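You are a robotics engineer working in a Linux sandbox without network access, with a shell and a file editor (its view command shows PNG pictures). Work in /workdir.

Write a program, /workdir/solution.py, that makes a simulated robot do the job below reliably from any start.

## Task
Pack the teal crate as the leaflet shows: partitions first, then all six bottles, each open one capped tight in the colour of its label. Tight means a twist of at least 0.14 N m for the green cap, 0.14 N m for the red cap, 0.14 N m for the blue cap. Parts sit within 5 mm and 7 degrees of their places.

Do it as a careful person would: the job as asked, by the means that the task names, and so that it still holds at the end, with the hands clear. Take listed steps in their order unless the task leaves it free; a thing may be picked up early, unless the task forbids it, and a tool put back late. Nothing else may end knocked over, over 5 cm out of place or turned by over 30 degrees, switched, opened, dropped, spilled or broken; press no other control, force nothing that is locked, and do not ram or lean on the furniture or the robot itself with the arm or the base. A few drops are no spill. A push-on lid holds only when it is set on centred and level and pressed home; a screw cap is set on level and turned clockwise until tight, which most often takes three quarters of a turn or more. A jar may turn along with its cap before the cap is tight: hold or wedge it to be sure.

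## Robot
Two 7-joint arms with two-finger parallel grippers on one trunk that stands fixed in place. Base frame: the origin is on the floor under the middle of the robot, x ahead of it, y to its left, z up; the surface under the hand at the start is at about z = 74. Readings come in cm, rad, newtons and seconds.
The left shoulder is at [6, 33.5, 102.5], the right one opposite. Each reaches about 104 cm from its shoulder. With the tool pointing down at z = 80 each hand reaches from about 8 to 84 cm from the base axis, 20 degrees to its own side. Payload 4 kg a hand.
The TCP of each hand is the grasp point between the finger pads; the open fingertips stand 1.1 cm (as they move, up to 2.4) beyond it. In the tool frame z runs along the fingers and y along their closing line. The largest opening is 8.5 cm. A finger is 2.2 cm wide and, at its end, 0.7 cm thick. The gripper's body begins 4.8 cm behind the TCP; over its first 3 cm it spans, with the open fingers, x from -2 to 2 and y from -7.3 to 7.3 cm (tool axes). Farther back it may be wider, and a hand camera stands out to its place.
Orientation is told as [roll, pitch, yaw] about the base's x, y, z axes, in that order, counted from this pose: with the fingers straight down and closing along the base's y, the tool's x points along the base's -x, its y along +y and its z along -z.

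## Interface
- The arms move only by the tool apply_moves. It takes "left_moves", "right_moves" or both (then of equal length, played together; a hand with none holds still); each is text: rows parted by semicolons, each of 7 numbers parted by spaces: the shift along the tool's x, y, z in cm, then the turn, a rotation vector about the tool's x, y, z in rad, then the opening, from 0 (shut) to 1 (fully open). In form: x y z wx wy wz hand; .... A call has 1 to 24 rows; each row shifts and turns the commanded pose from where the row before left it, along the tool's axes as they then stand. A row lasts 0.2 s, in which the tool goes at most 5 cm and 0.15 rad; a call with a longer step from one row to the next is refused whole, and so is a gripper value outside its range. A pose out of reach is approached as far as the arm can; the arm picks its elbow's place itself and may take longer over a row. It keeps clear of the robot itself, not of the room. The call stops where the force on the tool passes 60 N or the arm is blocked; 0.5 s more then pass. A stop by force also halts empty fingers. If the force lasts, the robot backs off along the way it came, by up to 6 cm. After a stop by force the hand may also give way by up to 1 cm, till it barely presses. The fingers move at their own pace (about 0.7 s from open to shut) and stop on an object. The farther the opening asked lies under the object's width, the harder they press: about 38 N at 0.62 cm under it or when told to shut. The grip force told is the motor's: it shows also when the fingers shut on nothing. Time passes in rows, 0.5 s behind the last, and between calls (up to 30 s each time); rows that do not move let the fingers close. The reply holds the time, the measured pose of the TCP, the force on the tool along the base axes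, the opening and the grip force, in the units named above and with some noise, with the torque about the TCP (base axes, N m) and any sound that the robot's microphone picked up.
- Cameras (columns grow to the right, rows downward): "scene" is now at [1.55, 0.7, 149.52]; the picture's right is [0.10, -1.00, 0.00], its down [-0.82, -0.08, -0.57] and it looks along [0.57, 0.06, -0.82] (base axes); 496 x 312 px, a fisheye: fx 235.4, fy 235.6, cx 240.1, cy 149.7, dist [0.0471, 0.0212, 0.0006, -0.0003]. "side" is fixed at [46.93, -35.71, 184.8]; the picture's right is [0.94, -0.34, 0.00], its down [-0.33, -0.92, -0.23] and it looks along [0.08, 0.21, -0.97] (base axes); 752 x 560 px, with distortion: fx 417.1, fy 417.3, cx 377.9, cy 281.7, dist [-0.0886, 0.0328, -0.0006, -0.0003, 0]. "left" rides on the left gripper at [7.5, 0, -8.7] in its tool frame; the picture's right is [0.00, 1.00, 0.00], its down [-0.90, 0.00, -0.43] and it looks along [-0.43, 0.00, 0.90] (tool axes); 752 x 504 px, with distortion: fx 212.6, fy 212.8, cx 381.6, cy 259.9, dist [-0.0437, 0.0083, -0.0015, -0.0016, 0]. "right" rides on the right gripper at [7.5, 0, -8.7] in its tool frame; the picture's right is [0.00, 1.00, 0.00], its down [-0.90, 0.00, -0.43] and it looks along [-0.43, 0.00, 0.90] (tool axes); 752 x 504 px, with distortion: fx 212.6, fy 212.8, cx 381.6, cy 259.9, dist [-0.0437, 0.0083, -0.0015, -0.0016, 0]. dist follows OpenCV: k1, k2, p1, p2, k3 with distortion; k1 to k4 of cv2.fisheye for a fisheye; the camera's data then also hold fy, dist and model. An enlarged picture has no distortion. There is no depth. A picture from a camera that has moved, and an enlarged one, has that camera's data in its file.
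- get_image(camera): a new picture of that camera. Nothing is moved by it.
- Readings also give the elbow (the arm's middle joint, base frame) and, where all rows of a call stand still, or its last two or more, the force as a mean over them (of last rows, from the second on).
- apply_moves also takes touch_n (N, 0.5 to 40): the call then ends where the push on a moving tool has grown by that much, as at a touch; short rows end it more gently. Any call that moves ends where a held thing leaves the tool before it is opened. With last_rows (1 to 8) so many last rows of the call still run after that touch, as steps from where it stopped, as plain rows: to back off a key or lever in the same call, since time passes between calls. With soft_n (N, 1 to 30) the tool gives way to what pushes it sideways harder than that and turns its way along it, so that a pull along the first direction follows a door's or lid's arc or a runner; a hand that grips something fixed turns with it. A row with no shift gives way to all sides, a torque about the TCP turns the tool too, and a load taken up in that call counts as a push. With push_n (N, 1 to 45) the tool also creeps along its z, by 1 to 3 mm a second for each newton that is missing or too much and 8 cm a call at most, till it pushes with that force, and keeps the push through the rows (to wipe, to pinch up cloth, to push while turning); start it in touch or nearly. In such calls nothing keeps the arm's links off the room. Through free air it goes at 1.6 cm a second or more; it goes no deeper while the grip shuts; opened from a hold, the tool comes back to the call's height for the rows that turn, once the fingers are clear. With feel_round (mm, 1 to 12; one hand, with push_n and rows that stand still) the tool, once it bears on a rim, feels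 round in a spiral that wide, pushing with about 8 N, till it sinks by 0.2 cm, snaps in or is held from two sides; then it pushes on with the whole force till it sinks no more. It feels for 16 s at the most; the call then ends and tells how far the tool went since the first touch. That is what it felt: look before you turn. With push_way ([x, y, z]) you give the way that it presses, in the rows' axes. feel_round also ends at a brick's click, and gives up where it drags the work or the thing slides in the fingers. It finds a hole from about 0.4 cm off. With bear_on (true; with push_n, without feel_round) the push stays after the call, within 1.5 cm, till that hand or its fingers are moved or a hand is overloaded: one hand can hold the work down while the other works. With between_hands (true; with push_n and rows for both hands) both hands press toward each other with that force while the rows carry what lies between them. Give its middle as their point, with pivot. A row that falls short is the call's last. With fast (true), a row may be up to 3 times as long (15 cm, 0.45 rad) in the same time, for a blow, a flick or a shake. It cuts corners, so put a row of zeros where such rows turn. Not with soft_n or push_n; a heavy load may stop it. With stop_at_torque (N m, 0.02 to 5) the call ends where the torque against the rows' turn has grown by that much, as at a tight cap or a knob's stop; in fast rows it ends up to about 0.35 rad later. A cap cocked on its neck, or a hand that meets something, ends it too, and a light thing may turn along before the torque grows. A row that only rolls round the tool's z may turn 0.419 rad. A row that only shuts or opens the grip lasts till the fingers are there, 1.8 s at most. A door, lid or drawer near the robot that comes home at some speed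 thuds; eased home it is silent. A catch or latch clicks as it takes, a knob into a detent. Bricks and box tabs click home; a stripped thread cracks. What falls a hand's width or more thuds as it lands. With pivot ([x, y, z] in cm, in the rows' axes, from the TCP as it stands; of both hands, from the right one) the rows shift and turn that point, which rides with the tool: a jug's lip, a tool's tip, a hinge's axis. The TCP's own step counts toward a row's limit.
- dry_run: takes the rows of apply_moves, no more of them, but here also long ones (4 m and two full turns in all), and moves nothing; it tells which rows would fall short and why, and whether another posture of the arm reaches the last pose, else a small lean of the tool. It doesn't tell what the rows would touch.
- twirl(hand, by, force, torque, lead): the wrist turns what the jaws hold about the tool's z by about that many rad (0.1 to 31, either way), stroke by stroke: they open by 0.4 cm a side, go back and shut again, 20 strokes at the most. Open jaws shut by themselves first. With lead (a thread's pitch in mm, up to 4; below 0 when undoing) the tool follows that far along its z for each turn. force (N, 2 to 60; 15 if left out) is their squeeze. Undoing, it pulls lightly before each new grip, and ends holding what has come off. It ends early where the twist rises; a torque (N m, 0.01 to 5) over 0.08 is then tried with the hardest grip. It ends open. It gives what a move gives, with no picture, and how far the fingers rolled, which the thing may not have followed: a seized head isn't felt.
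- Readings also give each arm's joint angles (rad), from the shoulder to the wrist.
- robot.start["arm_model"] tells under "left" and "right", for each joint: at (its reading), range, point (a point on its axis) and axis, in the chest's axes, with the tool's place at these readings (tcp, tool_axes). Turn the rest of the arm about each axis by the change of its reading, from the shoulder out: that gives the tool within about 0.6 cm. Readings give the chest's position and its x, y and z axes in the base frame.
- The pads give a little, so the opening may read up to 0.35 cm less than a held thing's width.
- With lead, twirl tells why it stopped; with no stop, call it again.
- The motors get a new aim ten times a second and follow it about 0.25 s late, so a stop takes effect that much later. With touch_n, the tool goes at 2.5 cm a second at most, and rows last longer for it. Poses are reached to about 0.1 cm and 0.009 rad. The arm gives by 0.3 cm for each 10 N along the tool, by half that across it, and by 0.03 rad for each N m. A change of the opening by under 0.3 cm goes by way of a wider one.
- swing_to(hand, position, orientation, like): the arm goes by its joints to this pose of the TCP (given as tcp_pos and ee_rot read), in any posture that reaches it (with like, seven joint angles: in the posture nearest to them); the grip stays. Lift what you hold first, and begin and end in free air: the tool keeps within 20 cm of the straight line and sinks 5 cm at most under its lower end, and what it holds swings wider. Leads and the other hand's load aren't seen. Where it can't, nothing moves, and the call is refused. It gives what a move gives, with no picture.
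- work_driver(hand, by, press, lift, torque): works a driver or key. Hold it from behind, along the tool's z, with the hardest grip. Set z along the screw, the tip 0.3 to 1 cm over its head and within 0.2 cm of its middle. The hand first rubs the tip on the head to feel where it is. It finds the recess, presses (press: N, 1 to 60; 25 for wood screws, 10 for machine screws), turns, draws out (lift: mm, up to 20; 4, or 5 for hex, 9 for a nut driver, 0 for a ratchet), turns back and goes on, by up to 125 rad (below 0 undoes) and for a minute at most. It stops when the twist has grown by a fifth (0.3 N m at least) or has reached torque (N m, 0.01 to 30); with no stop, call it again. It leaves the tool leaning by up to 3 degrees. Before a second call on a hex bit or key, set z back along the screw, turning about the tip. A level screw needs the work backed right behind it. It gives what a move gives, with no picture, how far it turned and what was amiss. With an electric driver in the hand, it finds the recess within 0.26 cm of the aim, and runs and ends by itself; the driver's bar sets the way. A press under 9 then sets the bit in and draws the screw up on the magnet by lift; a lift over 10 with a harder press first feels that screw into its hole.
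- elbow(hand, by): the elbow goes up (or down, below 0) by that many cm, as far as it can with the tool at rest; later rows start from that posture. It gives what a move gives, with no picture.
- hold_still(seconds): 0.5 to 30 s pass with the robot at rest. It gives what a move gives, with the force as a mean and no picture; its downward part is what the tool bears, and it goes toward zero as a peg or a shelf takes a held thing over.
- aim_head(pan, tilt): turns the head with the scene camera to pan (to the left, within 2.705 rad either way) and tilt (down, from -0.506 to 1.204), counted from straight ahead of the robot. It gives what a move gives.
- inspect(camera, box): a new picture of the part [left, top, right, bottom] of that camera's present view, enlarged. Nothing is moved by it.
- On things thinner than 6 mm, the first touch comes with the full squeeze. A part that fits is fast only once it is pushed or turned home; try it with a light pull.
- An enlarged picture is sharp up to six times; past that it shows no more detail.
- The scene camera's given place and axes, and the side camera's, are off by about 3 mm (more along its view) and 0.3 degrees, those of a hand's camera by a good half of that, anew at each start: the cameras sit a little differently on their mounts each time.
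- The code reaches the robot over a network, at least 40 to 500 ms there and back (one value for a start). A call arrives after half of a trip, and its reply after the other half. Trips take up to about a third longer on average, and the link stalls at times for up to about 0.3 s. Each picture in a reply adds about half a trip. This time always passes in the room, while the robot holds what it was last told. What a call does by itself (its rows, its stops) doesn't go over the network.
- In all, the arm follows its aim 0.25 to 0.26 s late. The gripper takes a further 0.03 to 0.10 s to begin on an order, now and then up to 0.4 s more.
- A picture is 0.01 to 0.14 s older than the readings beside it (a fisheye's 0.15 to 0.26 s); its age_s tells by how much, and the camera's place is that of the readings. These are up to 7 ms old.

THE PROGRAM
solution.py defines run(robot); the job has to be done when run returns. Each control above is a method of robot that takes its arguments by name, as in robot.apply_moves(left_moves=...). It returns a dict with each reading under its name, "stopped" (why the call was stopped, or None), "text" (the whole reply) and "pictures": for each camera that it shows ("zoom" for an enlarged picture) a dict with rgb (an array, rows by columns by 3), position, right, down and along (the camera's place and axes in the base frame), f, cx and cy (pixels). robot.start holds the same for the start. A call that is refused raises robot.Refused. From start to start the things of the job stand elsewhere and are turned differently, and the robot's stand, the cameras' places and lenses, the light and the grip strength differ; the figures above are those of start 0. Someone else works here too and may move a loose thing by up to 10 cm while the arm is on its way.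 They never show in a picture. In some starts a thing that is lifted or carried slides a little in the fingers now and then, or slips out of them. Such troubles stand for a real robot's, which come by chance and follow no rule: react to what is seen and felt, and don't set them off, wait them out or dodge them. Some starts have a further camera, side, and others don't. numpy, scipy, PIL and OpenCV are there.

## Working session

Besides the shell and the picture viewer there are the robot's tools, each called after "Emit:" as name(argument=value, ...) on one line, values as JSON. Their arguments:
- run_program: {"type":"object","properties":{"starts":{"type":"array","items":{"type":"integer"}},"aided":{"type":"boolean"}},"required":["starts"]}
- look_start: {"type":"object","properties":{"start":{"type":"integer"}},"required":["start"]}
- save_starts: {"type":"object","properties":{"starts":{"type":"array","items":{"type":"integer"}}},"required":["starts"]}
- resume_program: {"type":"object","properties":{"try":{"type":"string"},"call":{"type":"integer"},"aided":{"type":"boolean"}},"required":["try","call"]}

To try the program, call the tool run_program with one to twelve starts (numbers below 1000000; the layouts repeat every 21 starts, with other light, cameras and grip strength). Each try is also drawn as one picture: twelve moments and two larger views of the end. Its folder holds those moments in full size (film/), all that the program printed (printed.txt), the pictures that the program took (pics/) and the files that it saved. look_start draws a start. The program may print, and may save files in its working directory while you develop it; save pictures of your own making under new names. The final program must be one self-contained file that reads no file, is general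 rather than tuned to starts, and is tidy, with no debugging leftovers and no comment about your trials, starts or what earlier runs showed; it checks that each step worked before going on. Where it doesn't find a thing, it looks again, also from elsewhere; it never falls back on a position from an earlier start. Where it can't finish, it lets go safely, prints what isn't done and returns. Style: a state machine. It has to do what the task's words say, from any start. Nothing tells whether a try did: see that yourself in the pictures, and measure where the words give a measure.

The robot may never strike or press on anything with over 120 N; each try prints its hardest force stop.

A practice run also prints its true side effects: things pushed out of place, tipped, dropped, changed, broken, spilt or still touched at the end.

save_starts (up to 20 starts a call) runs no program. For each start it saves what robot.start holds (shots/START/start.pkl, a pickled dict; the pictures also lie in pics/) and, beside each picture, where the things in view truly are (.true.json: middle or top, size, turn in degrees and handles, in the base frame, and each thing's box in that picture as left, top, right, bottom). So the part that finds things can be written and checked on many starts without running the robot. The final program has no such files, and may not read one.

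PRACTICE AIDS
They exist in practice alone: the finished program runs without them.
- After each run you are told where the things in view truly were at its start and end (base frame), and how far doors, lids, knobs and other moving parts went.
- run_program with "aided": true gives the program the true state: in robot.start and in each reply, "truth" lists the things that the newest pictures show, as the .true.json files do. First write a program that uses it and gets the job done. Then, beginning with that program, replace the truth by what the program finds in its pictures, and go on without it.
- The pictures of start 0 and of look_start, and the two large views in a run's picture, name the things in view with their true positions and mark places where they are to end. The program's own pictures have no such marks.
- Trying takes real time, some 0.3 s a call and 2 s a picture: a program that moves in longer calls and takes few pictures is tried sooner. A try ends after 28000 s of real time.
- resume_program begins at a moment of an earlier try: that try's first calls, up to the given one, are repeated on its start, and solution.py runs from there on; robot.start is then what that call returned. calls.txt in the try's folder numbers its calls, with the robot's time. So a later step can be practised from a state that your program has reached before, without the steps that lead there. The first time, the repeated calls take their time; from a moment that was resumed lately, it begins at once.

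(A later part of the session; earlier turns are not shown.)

```bash
cd /workdir; sed -n 290,570p src/5_job.py; cat dev/b_rescue.py dev/drop.py dev/drop_modes.py dev/resc.sh
```

```text
        arm, thing, seat, hover = self.arm, self.thing, self.seat(), self.arm.aim
        goal = frame(self.route[2]) @ np.linalg.inv(arm.hold)
        self.check_load()
        if not self.eyes.locate(arm, self.crate) and not self.eyes.refresh(arm):
            raise Trouble("the crate is not where it was")
        if distance(seat, self.seat()) > 1.2:
            return self.carry
        if thing.kind == "cap":
            arm.go(lifted(hover, 2), over_mouth(arm, thing.bottle, self.eyes.mounts[arm.name][:3, 3]), pace=2)
            self.eyes.locate_mouth(arm, thing.bottle)
            arm.go(lifted(hover, 2), hover, pace=2)
        low = arm.near_aim(pose_of(self.seat() @ np.linalg.inv(seat) @ goal @ arm.hold))
        self.route = np.array([self.route[0], lifted(low, entry_height(thing) + 0.6), low])
        return self.insert

    def insert(self):
        """Lowers the thing by feel; where it bumps into something, it is lined up again a little to one side."""
        arm, thing = self.arm, self.thing
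        offset = at(yaw=self.route[2, 5])[:3, :2] @ FEELERS[self.bumps] * (0.25 if thing.kind == "bottle" else 0.17)
        _, entry, low = self.route + (*offset, 0, 0, 0)
        arm.go(arm.eased(lifted(entry, max(arm.aim[2] - entry[2], 0)), reach=72.7), pace=1.0)
        if not arm.move(entry, pace=0.4, touch_n=4):
            arm.settle(entry)
            if thing.kind == "cap":
                arm.move(lifted(low, -0.2), pace=0.12, touch_n=2.5)
            elif not arm.move(lifted(entry, -1.8), pace=0.1, touch_n=2.5 + self.bumps / 2):
                arm.move(lifted(low, 0.6), lifted(low, -0.6), pace=(0.4, 0.12), touch_n=4 + self.bumps)
            if arm.holding and arm.pose[2] - low[2] < (0.75 if thing.kind == "cap" else 1.4):
                return self.screw if thing.kind == "cap" else self.release
        self.bumps += 1
        arm.go(lifted(arm.aim, entry[2] + 0.7 - arm.aim[2]), pace=0.8)
        if self.bumps == len(FEELERS):
            raise Trouble("it does not go into its place")
        return self.line_up

    def screw(self):
        """Turns the cap down its thread under a light push, stroke by stroke, until the bottle turns along."""
        arm, cap = self.arm, self.thing
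        axis, start, turned, angle = cap.position, arm.pose, 0.0, 0.0
        first, last = (free_turn(arm, axis, way, skins(self.things, cap, cap.bottle)) for way in (1, -1))
        down = (-frame(start)[2, :3] * arm.TO_TOOL).tolist()
        arm.load, cap.base, cap.bottle.capped = None, self.crate, True
        while True:
            stroke = min(angle - last, 2.1 * TURN - turned)
            stopped = arm.move(*about_axis(arm.aim, axis, steps(0, -stroke)), spin=0.14, push_n=8, push_way=down)
            if stopped or abs(arm.width - cap.width) > 0.35:
                raise Trouble(f"it does not turn down: {stopped}")
            turned += stroke
            if turned > 2.05 * TURN:
                return self.release
            arm.grip(cap.width + SLACK)
            arm.aim = arm.pose
            sunk = min(start[2] - arm.aim[2], 0.3)
            arm.go(*about_axis(lifted(start, -sunk), axis, steps(angle - stroke, first)), spin=0.14)
            arm.grip(0)
            angle = first

    def release(self):
        """Lets go, goes up and looks whether the thing is in its place."""
        arm, thing = self.arm, self.thing
        self.withdraw(arm)
        self.eyes.locate(arm, self.crate)
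        thing.frame = at(*thing.position[:2], self.seat()[2, 3]) if thing.round else self.seat()
        thing.base = self.crate
        if not self.eyes.locate(arm, thing):
            raise Trouble("it does not show in its place")
        return self.choose_part

    # States that tighten a cap

    def hold_bottle(self):
        """One hand takes the bottle by its shoulder, so that it cannot turn along with its cap."""
        cap = self.thing
        plan = self.plan = plan_tightening(self.arms, cap, cap.bottle.position, -self.crate.frame[:3, 1],
                                           skins(self.things, cap, cap.bottle))
        if plan is None:
            raise Trouble("the hands cannot both reach it")
        arm, before = plan.holder, cap.bottle.frame
        self.arm = arm
        self.park(plan.turner)
        self.travel(arm, plan.holder_route[0], plan.holder_joints)
        if self.eyes.refresh(arm):
            return self.hold_bottle
        self.locate(cap)
        plan.holder_route = shifted(plan.holder_route, before, cap.bottle.frame)
        plan.turner_route = shifted(plan.turner_route, before, cap.bottle.frame)
        arm.go(plan.holder_route[1], pace=1.5, spin=0.08, opening=SHOULDER_WIDTH + 1.0)
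        arm.settle(plan.holder_route[1])
        if arm.move(plan.holder_route[2], pace=0.3, touch_n=4):
            raise Trouble("the holding hand met something")
        arm.settle(plan.holder_route[2])
        arm.grip(0)
        if abs(arm.width - SHOULDER_WIDTH) > 0.5:
            raise Trouble(f"the holding hand shut to {arm.width} cm")
        return self.take_cap

    def take_cap(self):
        """The other hand comes down round the cap."""
        cap, plan = self.thing, self.plan
        arm, before = plan.turner, cap.bottle.frame
        self.arm = arm
        self.travel(arm, plan.turner_route[0], plan.turner_joints)
        self.locate(cap)
        self.route = shifted(plan.turner_route, before, cap.bottle.frame)
        arm.go(self.route[1], opening=cap.width + 1.0)
        arm.settle(self.route[1])
        if arm.move(self.route[2], pace=0.3, touch_n=4):
            raise Trouble("the turning hand met something")
        return self.tighten

    def tighten(self):
        """Turns the cap in small steps, with a grip light enough to slip before the thread strips."""
        arm, cap, low, twists = self.arm, self.thing, self.route[2], [0.0]
        for stroke in range(8):
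            arm.settle(low)
            arm.wait()
            rest = arm.reading("torque")[2]
            arm.grip(cap.width - 0.5 - 0.1 * stroke)
            for pose in about_axis(low, cap.bottle.position, -np.arange(0.1, self.plan.stroke, 0.1)):
                arm.go(pose)
                arm.wait()
                twists.append(arm.reading("torque")[2] - rest)
                if np.mean(sorted(twists)[-2:]) > SNUG:
                    cap.tight = True
                    return self.let_go
            arm.grip(cap.width + SLACK)
            arm.go(*about_axis(low, cap.bottle.position, steps(arm.aim[5] - low[5], 0)), spin=0.14)
        raise Trouble("it does not get tight")

    def let_go(self):
        """Takes the turning hand away, then the holding one."""
        plan = self.plan
        self.withdraw(plan.turner)
        self.eyes.locate(plan.turner, self.crate)
        self.locate(self.thing)
        self.park(plan.turner)
        plan.holder.grip(SHOULDER_WIDTH + 1.0)
        plan.holder.go(plan.holder_route[1], plan.holder_route[0], pace=(0.8, 1.5), spin=0.08)
        return self.choose_part

    # States that get a fallen part upright

    def find_fallen(self):
        """Searches the table for the thing lying any way round, and makes sure of it from close by."""
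        thing = self.thing
        everywhere = grid(*(np.arange(*span, 1.3) for span in (*WORKSPACE, (TABLE + 0.4, CLEAR))))
        around = grid(*[np.linspace(-1, 1, 17)] * 3) * (4 if thing.kind == "cap" else 9)
        for pictures in self.views():
            if self.eyes.find_tumbled(thing, pictures, everywhere):
                points = thing.middle[:3, 3] + around
                if self.eyes.find_tumbled(thing, self.close_ups(thing, points), points):
                    return self.choose_part
            thing.lose()
        raise Trouble("it is nowhere to be seen")

    def shove(self):
        """Pushes a partition or cap that the fingers cannot get round into the open."""
        thing = self.thing
        loose = thing.kind != "bottle" and not thing.base and not thing.is_over(self.crate)
        plan = loose and plan_shove(self.arms, thing, self.things)
        if not plan:
            raise Trouble("no hand can take it")
        arm = self.arm = plan.arm
        self.park(self.other(arm))
        self.travel(arm, plan.route[0], plan.joints)
        _, near, low, end = arm.near_aim(plan.route)
        arm.go(near, opening=0)
        arm.move(low, pace=0.3, touch_n=3)
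        arm.move(arm.aim + end - low, pace=0.4, touch_n=6)
        self.withdraw(arm)
        thing.lose()
        thing.failures += 1
        return self.find_fallen

    def lift_fallen(self):
        """Lifts the thing high enough to be turned over."""
        arm, low = self.arm, self.plan.route[2]
        arm.go(lifted(low, 2), arm.aloft(low, 10), pace=(0.6, 1.5))
        arm.move(arm.overhead(arm.aim))
        if not arm.holding:
            raise Trouble("it slipped out of the fingers")
        return self.hand_over if self.rescue.giving else self.land

    def hand_over(self):
        """One hand holds the thing out in mid-air, and the other takes it by a better hold."""
        thing, giving, taking = self.thing, self.rescue.giving, self.rescue.taking
        arm = taking.arm
        arm.grip(taking.opening)
        giving.arm.swing(giving.route[0], giving.joints)
        arm.swing(taking.route[0], taking.joints)
        try:
            giving.arm.go(giving.arm.near_aim(giving.route[1]), pace=1.5)
            self.locate(thing, arm)
            near, there = arm.near_aim(pose_of(thing.frame @ taking.hold @ at(z=np.array([5, 0]))))
            arm.go(near, pace=1.0)
            if arm.move(there, pace=0.35, touch_n=4):
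                raise Trouble("the second hand met something")
            arm.settle(there)
            arm.take(thing, self.rescue.landing)
        except Trouble:
            self.back_off(taking)
            raise
        self.arm = arm
        self.back_off(giving)
        return self.land

    def land(self):
        """Turns the thing upright. A partition is then carried on; anything else is stood on the table first."""
        arm, thing = self.arm, self.thing
        arm.grasp, self.first_sight = self.rescue.landing, arm.hold
        if thing.kind == "plate":
            arm.swing(arm.overhead(arm.grasp.route[0]), arm.grasp.joints)
            return self.carry
        self.put_down(arm)
        self.withdraw(arm)
        thing.lose()
        thing.failures += 1
        return self.find_fallen

    # States that check and mend

    def inspect_work(self):
        """Looks from above whether every bottle and cap is in its place."""
        self.thing = self.crate
        self.look_down_on(self.crate)
        self.locate(self.crate)
        for self.thing in self.parts:
            if self.thing.round:
                self.locate(self.thing)
        return None

    def free_hands(self):
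        for arm in sorted(self.arms, key=lambda arm: abs(arm.pose[4])):
            if arm.holding:
                self.put_down(arm)
            self.withdraw(arm)

    def recover(self):
        """Frees both hands after a step has failed, and looks where the things are now."""
        thing = self.thing
        self.free_hands()
        if thing is self.crate and not any(part.packed for part in self.parts):
            return self.survey
        in_crate = thing is not self.crate and thing.frame is not None and thing.is_over(self.crate)
        for other in self.search([self.crate]):
            if other.round:
                other.lose()
        if in_crate:
            return self.look_in_crate
        if thing is not self.crate:
            thing.lose()
        return self.choose_part

    def look_in_crate(self):
        """Looks whether the present thing is in its place after all."""
        thing = self.thing
        arm = self.look_down_on(self.crate, 0.8 + 0.7 * (thing.failures % 3))
        self.locate(self.crate)
        thing.frame, thing.base = self.seat(), self.crate
        if not self.eyes.locate(arm, thing):
            thing.lose()
        if thing.bottle:
            thing.bottle.capped = thing.packed
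        return self.choose_part

    def finish(self):
        """Leaves the hands empty and clear of the things, and tells what is not done."""
        try:
            self.free_hands()
            for arm in self.arms:
                self.park(arm)
        except Exception as trouble:
            print(f"The hands could not be parked: {trouble}")
        undone = [f"the {part.name} is not {'tight' if part.packed else 'in its place'}"
                  for part in self.parts if not part.packed or part.kind == "cap" and not part.tight]
        print("Not done: " + "; ".join(undone) if undone else "The crate is packed and the caps are tight.")


def run(robot):
    Packer(robot).run()
import sys;sys.path.insert(0,'/workdir/dev')
from w import *
E=pickle.load(open('/workdir/tmp/fallen.pkl','rb'))
B={}
for f in glob.glob('/workdir/tmp/b_fallen_*.pkl'): B.update(pickle.load(open(f,'rb')))
part=int(sys.argv[-1]);only=[int(a) for a in sys.argv[1:-1]]
for k in sorted(only or B)[part::2]:
    c=E[k];e=c['near'][0];T=things_of(e);th=T[c['name']];th.base=None;th.frame=B[k][0 if k in (18,52) else 1]
    near=[picture(x) for x in c['near']];mask(near,T,th)
    if th.kind!='bottle':
        ways=sorted((th.frame,th.frame@at(z=th.height,roll=np.pi)),key=lambda w:-w[2,2]);u,l=(unevenness(near,carried(w,th.plain_patch())) for w in ways)
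        th.frame=ways[int(u>(0.22 if th.round else l))]
    th.rest()
    if not th.fallen: continue
    st=pickle.load(open(f"/workdir/runs/{c['run']}/start.pkl",'rb'));arms=[Arm(None,h,dict(st)) for h in('left','right')]
    t0=time.process_time();r=plan_rescue(arms,th,T['crate'].frame@th.seat,list(T.values()))
    s=f"{k:2d} {th.name[:5]} {th.middle[:3,3].round(1)} tilt {np.degrees(lean_of(th.frame)):3.0f} cpu {time.process_time()-t0:4.1f} "
    if r:
        s+=f"cost {r.cost:4.1f} pick {r.pick.arm.name[0]} {r.pick.cost:4.1f} w{r.pick.width:.1f} lean {np.degrees(lean_of(frame(r.pick.route[2]))):2.0f} at {r.pick.hold[:3,3].round(1)} land {r.landing.arm.name[0]} {r.landing.cost:4.1f} lean {np.degrees(lean_of(r.landing.hold)):2.0f} x {r.landing.hold[0,3]:.1f}"
        if r.giving: s+=f" meet {r.giving.cost:.1f} {r.giving.route[1][3:].round(1)} {r.taking.route[1][3:].round(1)}"
    else:
        s+=f"NONE picks {len(plan_picks(arms,th,list(T.values())))}";d=plan_shove(arms,th,list(T.values()))
        if d: s+=f" drag {d.arm.name} {d.cost:.1f} {d.route[2]} {(d.route[3]-d.route[2])[:2]} crate {T['crate'].position}"
    if r:
        class Fake:
            class Refused(Exception): pass
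            n=0;low=999;lowlink=999
            def swing_to(self,hand,position,orientation,like):
                a=[a for a in arms if a.name==hand][0];Q=np.linspace(a.joints,like,15);H=a.chain(Q)[0];self.n+=1
                if a.load: self.low=min(self.low,carried(H@np.linalg.inv(a.hold@np.eye(4))@np.linalg.inv(th0),skin0)[...,2].min())
                self.lowlink=min(self.lowlink,a.links(Q)[...,2].min())
                assert norm(H[-1,:3,3]-position)<0.3,(H[-1,:3,3],position)
                assert (a.limits[:,0]<like).all() and (a.limits[:,1]>like).all(),like
                return {f'{hand}_joint angles':like,f'{hand}_tcp_pos':position,f'{hand}_ee_rot':orientation}
        F=Fake();th0=th.frame.copy();skin0=th.skin();out=[]
        for a in arms: a.robot=F
        def sw(a,p,q):
            F.n=0;a.swing(p,q);out.append(F.n)
        def jump(a,p):
            q=a.rehearse(a.near_aim(p)[None,None],a.joints)[0][0,0];a.readings.update({f'{a.name}_joint angles':q,f'{a.name}_tcp_pos':p[:3],f'{a.name}_ee_rot':p[3:]});a.aim=a.unwound(p,q)
        try:
            for a in arms: a.swing(a.rest,a.rest_joints)
            a=r.pick.arm;sw(a,r.pick.route[0],r.pick.joints);jump(a,a.overhead(r.pick.route[0]));a.load,a.hold=th,r.pick.hold
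            if r.giving:
                sw(a,r.giving.route[0],r.giving.joints);b=r.taking.arm;sw(b,r.taking.route[0],r.taking.joints);a.load=None;sw(a,a.rest,a.rest_joints)
                jump(b,r.taking.route[1]);b.load,b.hold=th,r.landing.hold;a=b
            sw(a,a.overhead(r.landing.route[0]),r.landing.joints)
        except Exception as ex: s+=f' EXC {ex!r}'
        s+=f' stages {out} load>{F.low:.0f} links>{F.lowlink:.0f}'
    print(s,flush=True)

# ---- dev only: opens the fingers on the way, to practise what follows a drop
DROP = dict(rows=None, done=set(), rng=None, want=lambda thing: True, tip=0)
_call = Arm.call
def _drop_call(self, control, **a):
    key = f"{self.name}_moves"
    if control == "apply_moves" and self.load and DROP["rows"] is not None and key in a:
        rows = [r.split() for r in a[key].split(";")]
        k = 0 if DEV["state"] == "insert" else DROP["rows"]
        if k < len(rows):
            rows = rows[:min(k, 8)] if DROP["tip"] else rows[:k + 3]
            if DROP["tip"]:
                n = int(DROP["tip"] / 0.14); rows += [["0", "0", "0", "0", "0.14", "0", "0"] for _ in range(n)]; k = len(rows)
            rows += [["0"] * 7 for _ in range(3)]
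            for r in rows[k:]: r[6] = f"{(self.grasp.width + (3.5 if DROP['tip'] else 1.2)) / 8.5:.3f}"
            say("   DROP", self.load.name, "from", self.load.position, DEV["state"])
            DROP["rows"] = None; DROP["done"].add(self.load.name)
            _call(self, control, **{key: ";".join(" ".join(r) for r in rows[:24])}); _call(self, "hold_still", seconds=1.0)
            self.aim = self.pose; self.opening = self.width
            raise Trouble("dropped on purpose")
        DROP["rows"] -= len(rows)
    return _call(self, control, **a)
Arm.call = _drop_call
@patch(Packer, "lift")
def _(f, self):
    rng = DROP["rng"] = DROP["rng"] or np.random.default_rng(int(1000 * self.crate.position[0]))
    DROP["rows"] = None
    if self.thing.name not in DROP["done"] and DROP["want"](self.thing):
        far = norm((self.seat()[:3, 3] - self.thing.position)[:2]) / 2
        DROP["rows"] = int(rng.uniform(12, 12 + far) if self.thing.kind == "plate" else rng.uniform(7, 7 + far))
        DROP["tip"] = 0.45 if self.thing.kind == "bottle" else 0
    return f(self)
@patch(Packer, "approach")
def _(f, self):
    DROP["rows"] = None
    r = f(self); x = self.rescue
    if x: say(f"   RESCUE {self.thing.middle[:3, 3]} tilt {np.degrees(lean_of(self.thing.frame)):.0f} cost {x.cost:.1f} pick {x.pick.arm.name} w{x.pick.width} lean {np.degrees(lean_of(frame(x.pick.route[2]))):.0f} at {x.pick.hold[:3, 3]} land {x.landing.arm.name} at {x.landing.hold[:3, 3]}", x.giving and (x.giving.route[1], x.taking.route[1]))
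    return r
@patch(Arm, "take")
def _(f, self, thing, grasp):
    try: f(self, thing, grasp)
    finally: say("   take", self.name, "w", self.width, "for", grasp.width, "F", self.reading("ft_force"))

# ---- dev only: practises the rescue of one kind of thing
MODES = {55.8: ("plate", -3.1), 55.7: ("plate", 3.6), 67.9: ("bottle", -2), 67.5: ("plate", -11.5), 59.8: ("cap", -2.6), 60.6: ("bottle", 1.9),
         57.3: ("plate", -8.5), 55.3: ("plate", 3.1), 69.2: ("cap", 3.3), 56.1: ("plate", -22), 62.9: ("bottle", 4.1)}
def _choose(self):
    DROP["rows"] = None
    x = min(MODES, key=lambda x: abs(x - DEV["crate0"][0]) + abs(MODES[x][1] - DEV["crate0"][1])); mode = MODES[x][0]
    for self.thing in self.parts:
        t = self.thing
        if t.kind != mode or t.packed or t.kind == "bottle" and not t.capped: continue
        if t.failures > 4:
            if t.kind == "plate": return None
            continue
        if t.frame is None: return self.find_partitions if t.kind == "plate" else self.find_fallen
        if t.round and t.name in DROP["done"] and not t.fallen: continue
        if t.bottle and t.name not in DROP["done"]:
            DROP["done"].add(t.name); t.frame = t.frame @ at(z=t.height, roll=np.pi)
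        return self.approach
    return None
Packer.choose_part = _choose
_run = run
def run(robot):
    DEV["crate0"] = [t for t in robot.start["truth"] if t["name"] == "refill crate"][0]["centre"]
    _run(robot)
#!/bin/sh
for d in "$@"; do echo "=== $d"; grep -E "TROUBLE|RESCUE|take |TRUE MOVE|DROP|stop:.*left the|sound|Error| (land|hand_over|release|finish|shove) " $d/log.txt | cut -c1-200 | sed 's/(array.*//; s/  */ /g; s/ F \[.*//; s/ real .*//; s/; the commanded.*//' | uniq; done
```

```bash
cd /workdir; cat src/3_sight.py
```

```text
# ------------------------------------------------------------------------------------------------- sight

# Hue and its tolerance in degrees, then the ranges of saturation and brightness, with the table as white.
COLOURS = {
    "teal": (176, 17, (0.25, 2), (0.1, 2)),
    "green": (129, 20, (0.25, 2), (0.2, 2)),
    "blue": (220, 20, (0.25, 2), (0.2, 2)),
    "red": (0, 10, (0.4, 2), (0.35, 2)),
    "yellow": (51, 12, (0.4, 2), (0.5, 2)),
    "white": (0, 180, (-1, 0.16), (0.6, 3)),
    "paper": (0, 180, (-1, 0.14), (1.15, 3)),
    "black": (0, 180, (-1, 0.14), (-1, 0.48)),
    "dark red": (2, 9, (0.27, 0.65), (0.35, 1.1)),
    "brown": (19, 10, (0.17, 0.48), (0.3, 0.8)),
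    "orange": (16, 7, (0.35, 2), (0.55, 2)),
    "cream": (52, 25, (0.07, 0.22), (0.6, 1.5)),
    "gold": (44, 8, (0.3, 0.75), (0.55, 2)),
    "wood": (32, 10, (0.2, 0.55), (0.15, 1.5)),
    "tan": (34, 11, (0.12, 0.27), (0.55, 1.5)),
    "card": (38, 17, (0.1, 0.28), (0.4, 1.5)),
}


def shades(rgb):
    """Colours as two parts of chroma and a brightness."""
    red, green, blue = np.moveaxis(rgb, -1, 0)
    return red - (green + blue) / 2, 0.866 * (green - blue), np.maximum(np.maximum(red, green), blue)


def likeness(rgb, colour):
    """From 0 to 1: how well the colours match the named one."""
    def within(value, span, soft):
        return np.clip(np.minimum(value - span[0], span[1] - value) / soft + 0.7, 0, 1)

    hue, tolerance, saturation, brightness = COLOURS[colour]
    reddish, yellowish, bright = shades(rgb)
    off_hue = abs(wrapped(np.arctan2(yellowish, reddish) - np.radians(hue)))
    return (within(np.degrees(off_hue), (-180, tolerance + 2), 8) * within(bright, brightness, 0.15)
            * within(np.hypot(reddish, yellowish) / (bright + 0.1), saturation, 0.06))


def camera_frame(data):
    result = np.eye(4)
    result[:3] = np.column_stack([data["right"], data["down"], data["along"], data["position"]])
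    return result


class Picture:
    """An enlarged picture with its camera, and maps of what the robot and other things hide in it."""

    def __init__(self, data, camera, robot_solids):
        self.camera, self.focal, self.middle = camera, data["f"], np.array([data["cx"], data["cy"]])
        self.rgb = np.float32(data["rgb"])
        self.size = np.array(self.rgb.shape[1::-1])
        self.blind = self.painted(robot_solids, lambda corners: 1.0) > 0
        self.hide_behind([], [])
        self.maps = {}

    def project(self, points):
        local = (points - self.camera[:3, 3]) @ self.camera[:3, :3]
        return local[..., :2] / np.maximum(local[..., 2:], 1) * self.focal + self.middle

    def nearness(self, points):
        return 1 / (1 + norm(points[..., :2] - self.camera[:2, 3]))

    def painted(self, solids, value):
        """A map of the highest value of the convex solids that cover each pixel."""
        image = np.zeros(self.rgb.shape[:2], np.float32)
        for corners in sorted(solids, key=value):
            if ((corners - self.camera[:3, 3]) @ self.camera[:3, 2]).min() > 0.3:
                hull = cv2.convexHull(np.int32(np.clip(self.project(corners), -3e4, 3e4)))
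                cv2.fillConvexPoly(image, hull, value(corners))
        return cv2.dilate(image, np.ones((7, 7)))

    def hide_behind(self, solids, lookalikes):
        """Seen from above, a solid hides what lies lower than its top and beyond its near side.

        Where a look-alike shows, nothing can be told.
        """
        self.unclear = self.blind | (self.painted(lookalikes, lambda corners: 1.0) > 0)
        self.tops = self.painted(solids, lambda corners: corners[:, 2].max())
        self.fronts = self.painted(solids, lambda corners: self.nearness(
            np.clip(self.camera[:3, 3], corners.min(0), corners.max(0))))

    def read(self, image, points):
        """The image's values where the points show, and whether they do show."""
        pixels = np.rint(self.project(points)).astype(int)
        inside = np.clip(pixels, 3, self.size - 4)
        place = inside[..., 1], inside[..., 0]
        hidden = (self.tops[place] > points[..., 2] + 0.45) & (self.fronts[place] > self.nearness(points))
        return image[place], (inside == pixels).all(-1) & ~hidden & ~self.unclear[place]

    def table_colour(self):
        """The colour of the bare table, or None if too little of it shows."""
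        colours, shown = self.read(self.rgb, grid(np.arange(42, 86, 0.7), np.arange(-54, 48, 0.7), [TABLE]))
        bright = colours.mean(1)
        grey = shown & (np.ptp(colours, axis=1) < 0.22 * bright) & (bright > 70)
        if grey.sum() < 25:
            return None
        return np.median(colours[grey & (bright >= np.percentile(bright[grey], 40))], 0)

    def colour_map(self, colour):
        if colour not in self.maps:
            self.maps[colour] = cv2.blur(likeness(self.rgb, colour), (3, 3))
        return self.maps[colour]

    def contour(self, pieces, place):
        """Points on the outlines that show of the pieces, the way out in the picture, and the colours either side."""
        pieces = sorted(pieces, key=lambda piece: norm(carried(place, piece.corners).mean(0) - self.camera[:3, 3]))
        polygons = []
        for piece in pieces:
            pixels = self.project(carried(place, piece.corners))
            order = cv2.convexHull(np.float32(pixels), returnPoints=False)[:, 0]
            sides = np.roll(pixels[order], -1, 0) - pixels[order]
            outwards = sides[:, ::-1] * (1, -1) / (norm(sides)[:, None] + 1e-9)
            polygons.append((piece.corners[order], norm(sides), outwards, (outwards * pixels[order]).sum(1)))
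        found, names = [], np.array([piece.colour for piece in pieces])
        plain = len(set(names)) == 1
        for index, (corners, lengths, outwards, _) in enumerate(polygons):
            counts = np.clip(lengths // 4, 8 if len(lengths) == 4 else 1, 40).astype(int)
            side = np.repeat(np.arange(len(counts)), counts)
            share = np.concatenate([(np.arange(count) + 0.5) / count for count in counts])[:, None]
            points = corners[side] * (1 - share) + np.roll(corners, -1, 0)[side] * share
            shown = self.read(self.blind, carried(place, points))[1]
            beside = self.project(carried(place, points)) + 0.5 * outwards[side]
            within = np.array([(beside @ normals.T < limits).all(1) for _, _, normals, limits in polygons])
            within[index] = False
            shown &= ~within[:None if plain else index].any(0)
            colours = np.where(within.any(0), names[within.argmax(0)], "")
            colours = np.column_stack([np.full(len(side), names[index]), colours])
            found.append((points[shown], outwards[side][shown], colours[shown]))
        return [np.concatenate(part) for part in zip(*found)]

    def edges(self, pixels, outwards, colours, reach):
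        """Along a line across each outline point: how far out each step in colour lies, and how well it fits."""
        offsets = np.arange(-reach - 5.0, reach + 6)
        lines = pixels[:, None] + offsets[:, None] * outwards[:, None]
        rgb = np.mean([cv2.remap(self.rgb, np.float32(lines + shift * outwards[:, None, ::-1] * (1, -1)), None,
                                 cv2.INTER_LINEAR, borderMode=cv2.BORDER_REPLICATE) for shift in (-1.5, 0, 1.5)], 0)
        reddish, yellowish, bright = shades(rgb)
        slopes = ndimage.gaussian_filter1d([reddish, yellowish, 0.7 * rgb.mean(2)], 1.0, axis=2, order=1)
        step = np.linalg.norm(slopes, axis=0)
        before, after = np.roll(step, 1, 1), np.roll(step, -1, 1)
        peak = (step > before) & (step >= after) & (abs(offsets) <= reach)
        like = np.zeros_like(step)
        for sign, names in zip((1, -1), colours.T):
            for colour in set(names) - {""}:
                like[names == colour] += sign * likeness(rgb[names == colour], colour)
        like = ndimage.uniform_filter1d(like, 3, axis=1)
        leaves = np.clip(np.roll(like, 3, 1) - np.roll(like, -3, 1), 0, 1)
        contrast = (step / (bright + 0.2)) ** 2
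        return (offsets + peak * (after - before) / (2 * (2 * step - before - after) + 1e-9),
                peak * contrast / (contrast + 0.02 ** 2) * (0.3 + 0.7 * leaves))


def colour_scores(pieces, frames, pictures):
    """From 0 to 1 for each frame: how well the pictures show the pieces' colours there. What is hidden counts 0.25."""
    scores, weights = [], []
    for piece in pieces:
        points = carried(frames, piece.spots)
        matches, count, faced = np.zeros((3,) + points.shape[:2])
        for picture in pictures:
            like, shown = picture.read(picture.colour_map(piece.colour), points)
            facing = True
            if piece.facing is not None:
                ray = picture.camera[:3, 3] - points
                square = (piece.facing @ np.swapaxes(frames[:, :3, :3], 1, 2) * ray).sum(2) / norm(ray)
                facing = np.clip(2.5 * square - 0.25, 0, 1)
            matches, count, faced = matches + like * shown * facing, count + shown * facing, np.maximum(faced, facing)
        scores.append((((matches + 0.0075) / (count + 0.03) * faced).sum(1) + 0.125) / (faced.sum(1) + 0.5))
        weights.append(np.clip(faced.mean(1), 0.01, 0.35))
    return np.exp(np.average(np.log(scores), 0, np.array(weights)))


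@dataclass
class Fit:
    change: np.ndarray
    error: np.ndarray           # of each part of the change
    quality: float              # from 0 to 1: how much of the outline lies on fitting edges
    points: int


def align(pieces, pictures, place, spread):
    """Lays the pieces' outlines on the pictures' edges.

    place(change, picture) gives the pieces' frame after a change, whose parts may be off by the given spread.
    """
    spread = np.array(spread, float)
    free = np.diag(spread)[spread > 0]
    amounts, fit = np.zeros(len(free)), Fit(0 * spread, spread, 0.0, 0)
    for share in (1.0, 0.15):
        lines = []
        for picture in pictures:
            now = place(amounts @ free, picture)
            points, outwards, colours = picture.contour(pieces, now)
            if len(points):
                pixels = picture.project(carried(now, points))
                moved = [picture.project(carried(place(amounts @ free + step / 100, picture), points)) for step in free]
                lines.append((picture, pixels, outwards, colours, 100 * ((moved - pixels) * outwards).sum(2).T))
        if not lines:
            break
        slopes = np.vstack([line[-1] for line in lines])
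        reach = int(np.clip(2 * share * norm(slopes).max(), 4, 70))
        offsets, strength = map(np.vstack, zip(*[line[0].edges(*line[1:4], reach) for line in lines]))
        width = max(reach / 12, 1.0)
        step = best_guess(slopes, strength, width) if share == 1 else 0 * amounts
        for sigma in np.geomspace(width + 1, 1.0, 6):
            match = strength * np.exp(-0.5 * ((offsets - (slopes @ step)[:, None]) / sigma) ** 2)
            weights = match / (match.sum(1, keepdims=True) + 0.3) / 4
            certainty = (slopes.T * weights.sum(1)) @ slopes + np.eye(len(free))
            step = np.linalg.solve(certainty, slopes.T @ (weights * offsets).sum(1) - amounts)
        amounts = amounts + step
        fit = Fit(amounts @ free, np.sqrt(np.diag(np.linalg.inv(certainty))) @ free,
                  match.max(1).sum() / (len(slopes) + 8), len(slopes))
    return fit


def best_guess(slopes, strength, width):
    """Out of many changes, the one that brings most outline points onto edges."""
    table = ndimage.gaussian_filter1d(ndimage.maximum_filter1d(strength, int(2 * width) | 1, axis=1), width, axis=1)
    guesses = np.random.default_rng(0).normal(size=(1500, slopes.shape[1])) * np.linspace(0, 1.2, 1500)[:, None] ** 0.5
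    columns = np.clip(np.rint(slopes @ guesses.T).astype(int) + table.shape[1] // 2, 0, table.shape[1] - 1)
    return guesses[(np.take_along_axis(table, columns, 1).sum(0) - 0.3 * norm(guesses) ** 2).argmax()]


@dataclass
class Sighting:
    frame: np.ndarray
    colour: float               # from 0 to 1: how well the colours fit
    fit: Fit

    @property
    def score(self):
        return self.colour * self.fit.quality


def sight(pieces, pictures, start, spread, pivot=None):
    """Where the pieces fit the pictures best, within the given spread of the frame."""
    fit = align(pieces, pictures, lambda change, _: nudged(start, change, pivot), spread)
    found = nudged(start, fit.change, pivot)
    return Sighting(found, colour_scores(pieces, found[None], pictures)[0], fit)


def seek(pieces, pictures, frames, spread):
    """Picks the most likely of many frames by colour, and the best of those by the outline."""
    noise = np.random.default_rng(0).normal(size=(80, 6)) * spread
    scores, sightings = colour_scores(pieces, frames, pictures), []
    enough = 0.7 * scores.max()
    while len(sightings) < 4 and scores.max() >= enough:
        start = frames[scores.argmax()]
        scores[distance(frames, start) < 6 * max(spread)] = -1
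        for share in (1.0, 0.5):
            near = nudged(start, share * noise)
            start = near[colour_scores(pieces, near, pictures).argmax()]
        sightings.append(sight(pieces, pictures, start, spread))
    return max(sightings, key=lambda sighting: sighting.score)


def seek_tumbled(thing, pictures, points):
    """Like seek, for a thing that lies any way round: where it was last seen, or at one of the points."""
    random, pieces = np.random.default_rng(0), thing.pieces()
    corners = np.vstack([piece.corners for piece in pieces])[::5 if thing.round else 1]
    around = [Piece(pieces[0].colour, None, thing.halo())]
    middle, unit = at(z=thing.height / 2), np.array([1, 1, 1, 0.25, 0.25, 0.25])

    def on_table(frames):
        frames[:, 2, 3] += np.maximum(TABLE - carried(frames, corners)[..., 2].min(1), 0)
        return frames

    def rate(frames):
        return colour_scores(pieces, frames, pictures) * (1 - 0.8 * colour_scores(around, frames, pictures))

    glow = colour_scores([Piece(pieces[0].colour, None, np.zeros((1, 3)))], at(*points.T), pictures)
    frames = at(*np.repeat(points[np.argsort(-glow - 0.1 * random.random(len(glow)))[:400]], 40, 0).T)
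    frames[:, :3, :3] = Rotation.random(len(frames), random).as_matrix()
    frames = on_table(frames @ at(*-pieces[0].corners.mean(0)))
    scores, starts, sightings = rate(frames), [] if thing.frame is None else [thing.frame], []
    for _ in range(14):
        start = frames[scores.argmax()]
        scores[distance(frames, start) < 8] = -1
        for share in np.geomspace(1.3, 0.2, 9):
            changes = np.vstack([np.zeros(6), share * unit * random.normal(size=(150, 6))])
            near = on_table(nudged(start, changes, start @ middle))
            start = near[rate(near).argmax()]
        starts += [start, levelled(start @ middle) @ np.linalg.inv(middle)]
    for start in starts:
        start = sight(pieces, pictures, start, 0.5 * unit, start @ middle).frame
        sightings.append(sight(pieces, pictures, start, 0.2 * unit, start @ middle))
    return max(sightings, key=lambda sighting: sighting.score)


def unevenness(pictures, points):
    """How much the brightness varies among the points."""
    spreads = []
    for picture in pictures:
        colours, shown = picture.read(picture.rgb, points)
        if shown.mean() > 0.5:
            bright = colours[shown].mean(1)
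            spreads.append(bright.std() / bright.mean())
    return np.median(spreads) if spreads else 0.0
```

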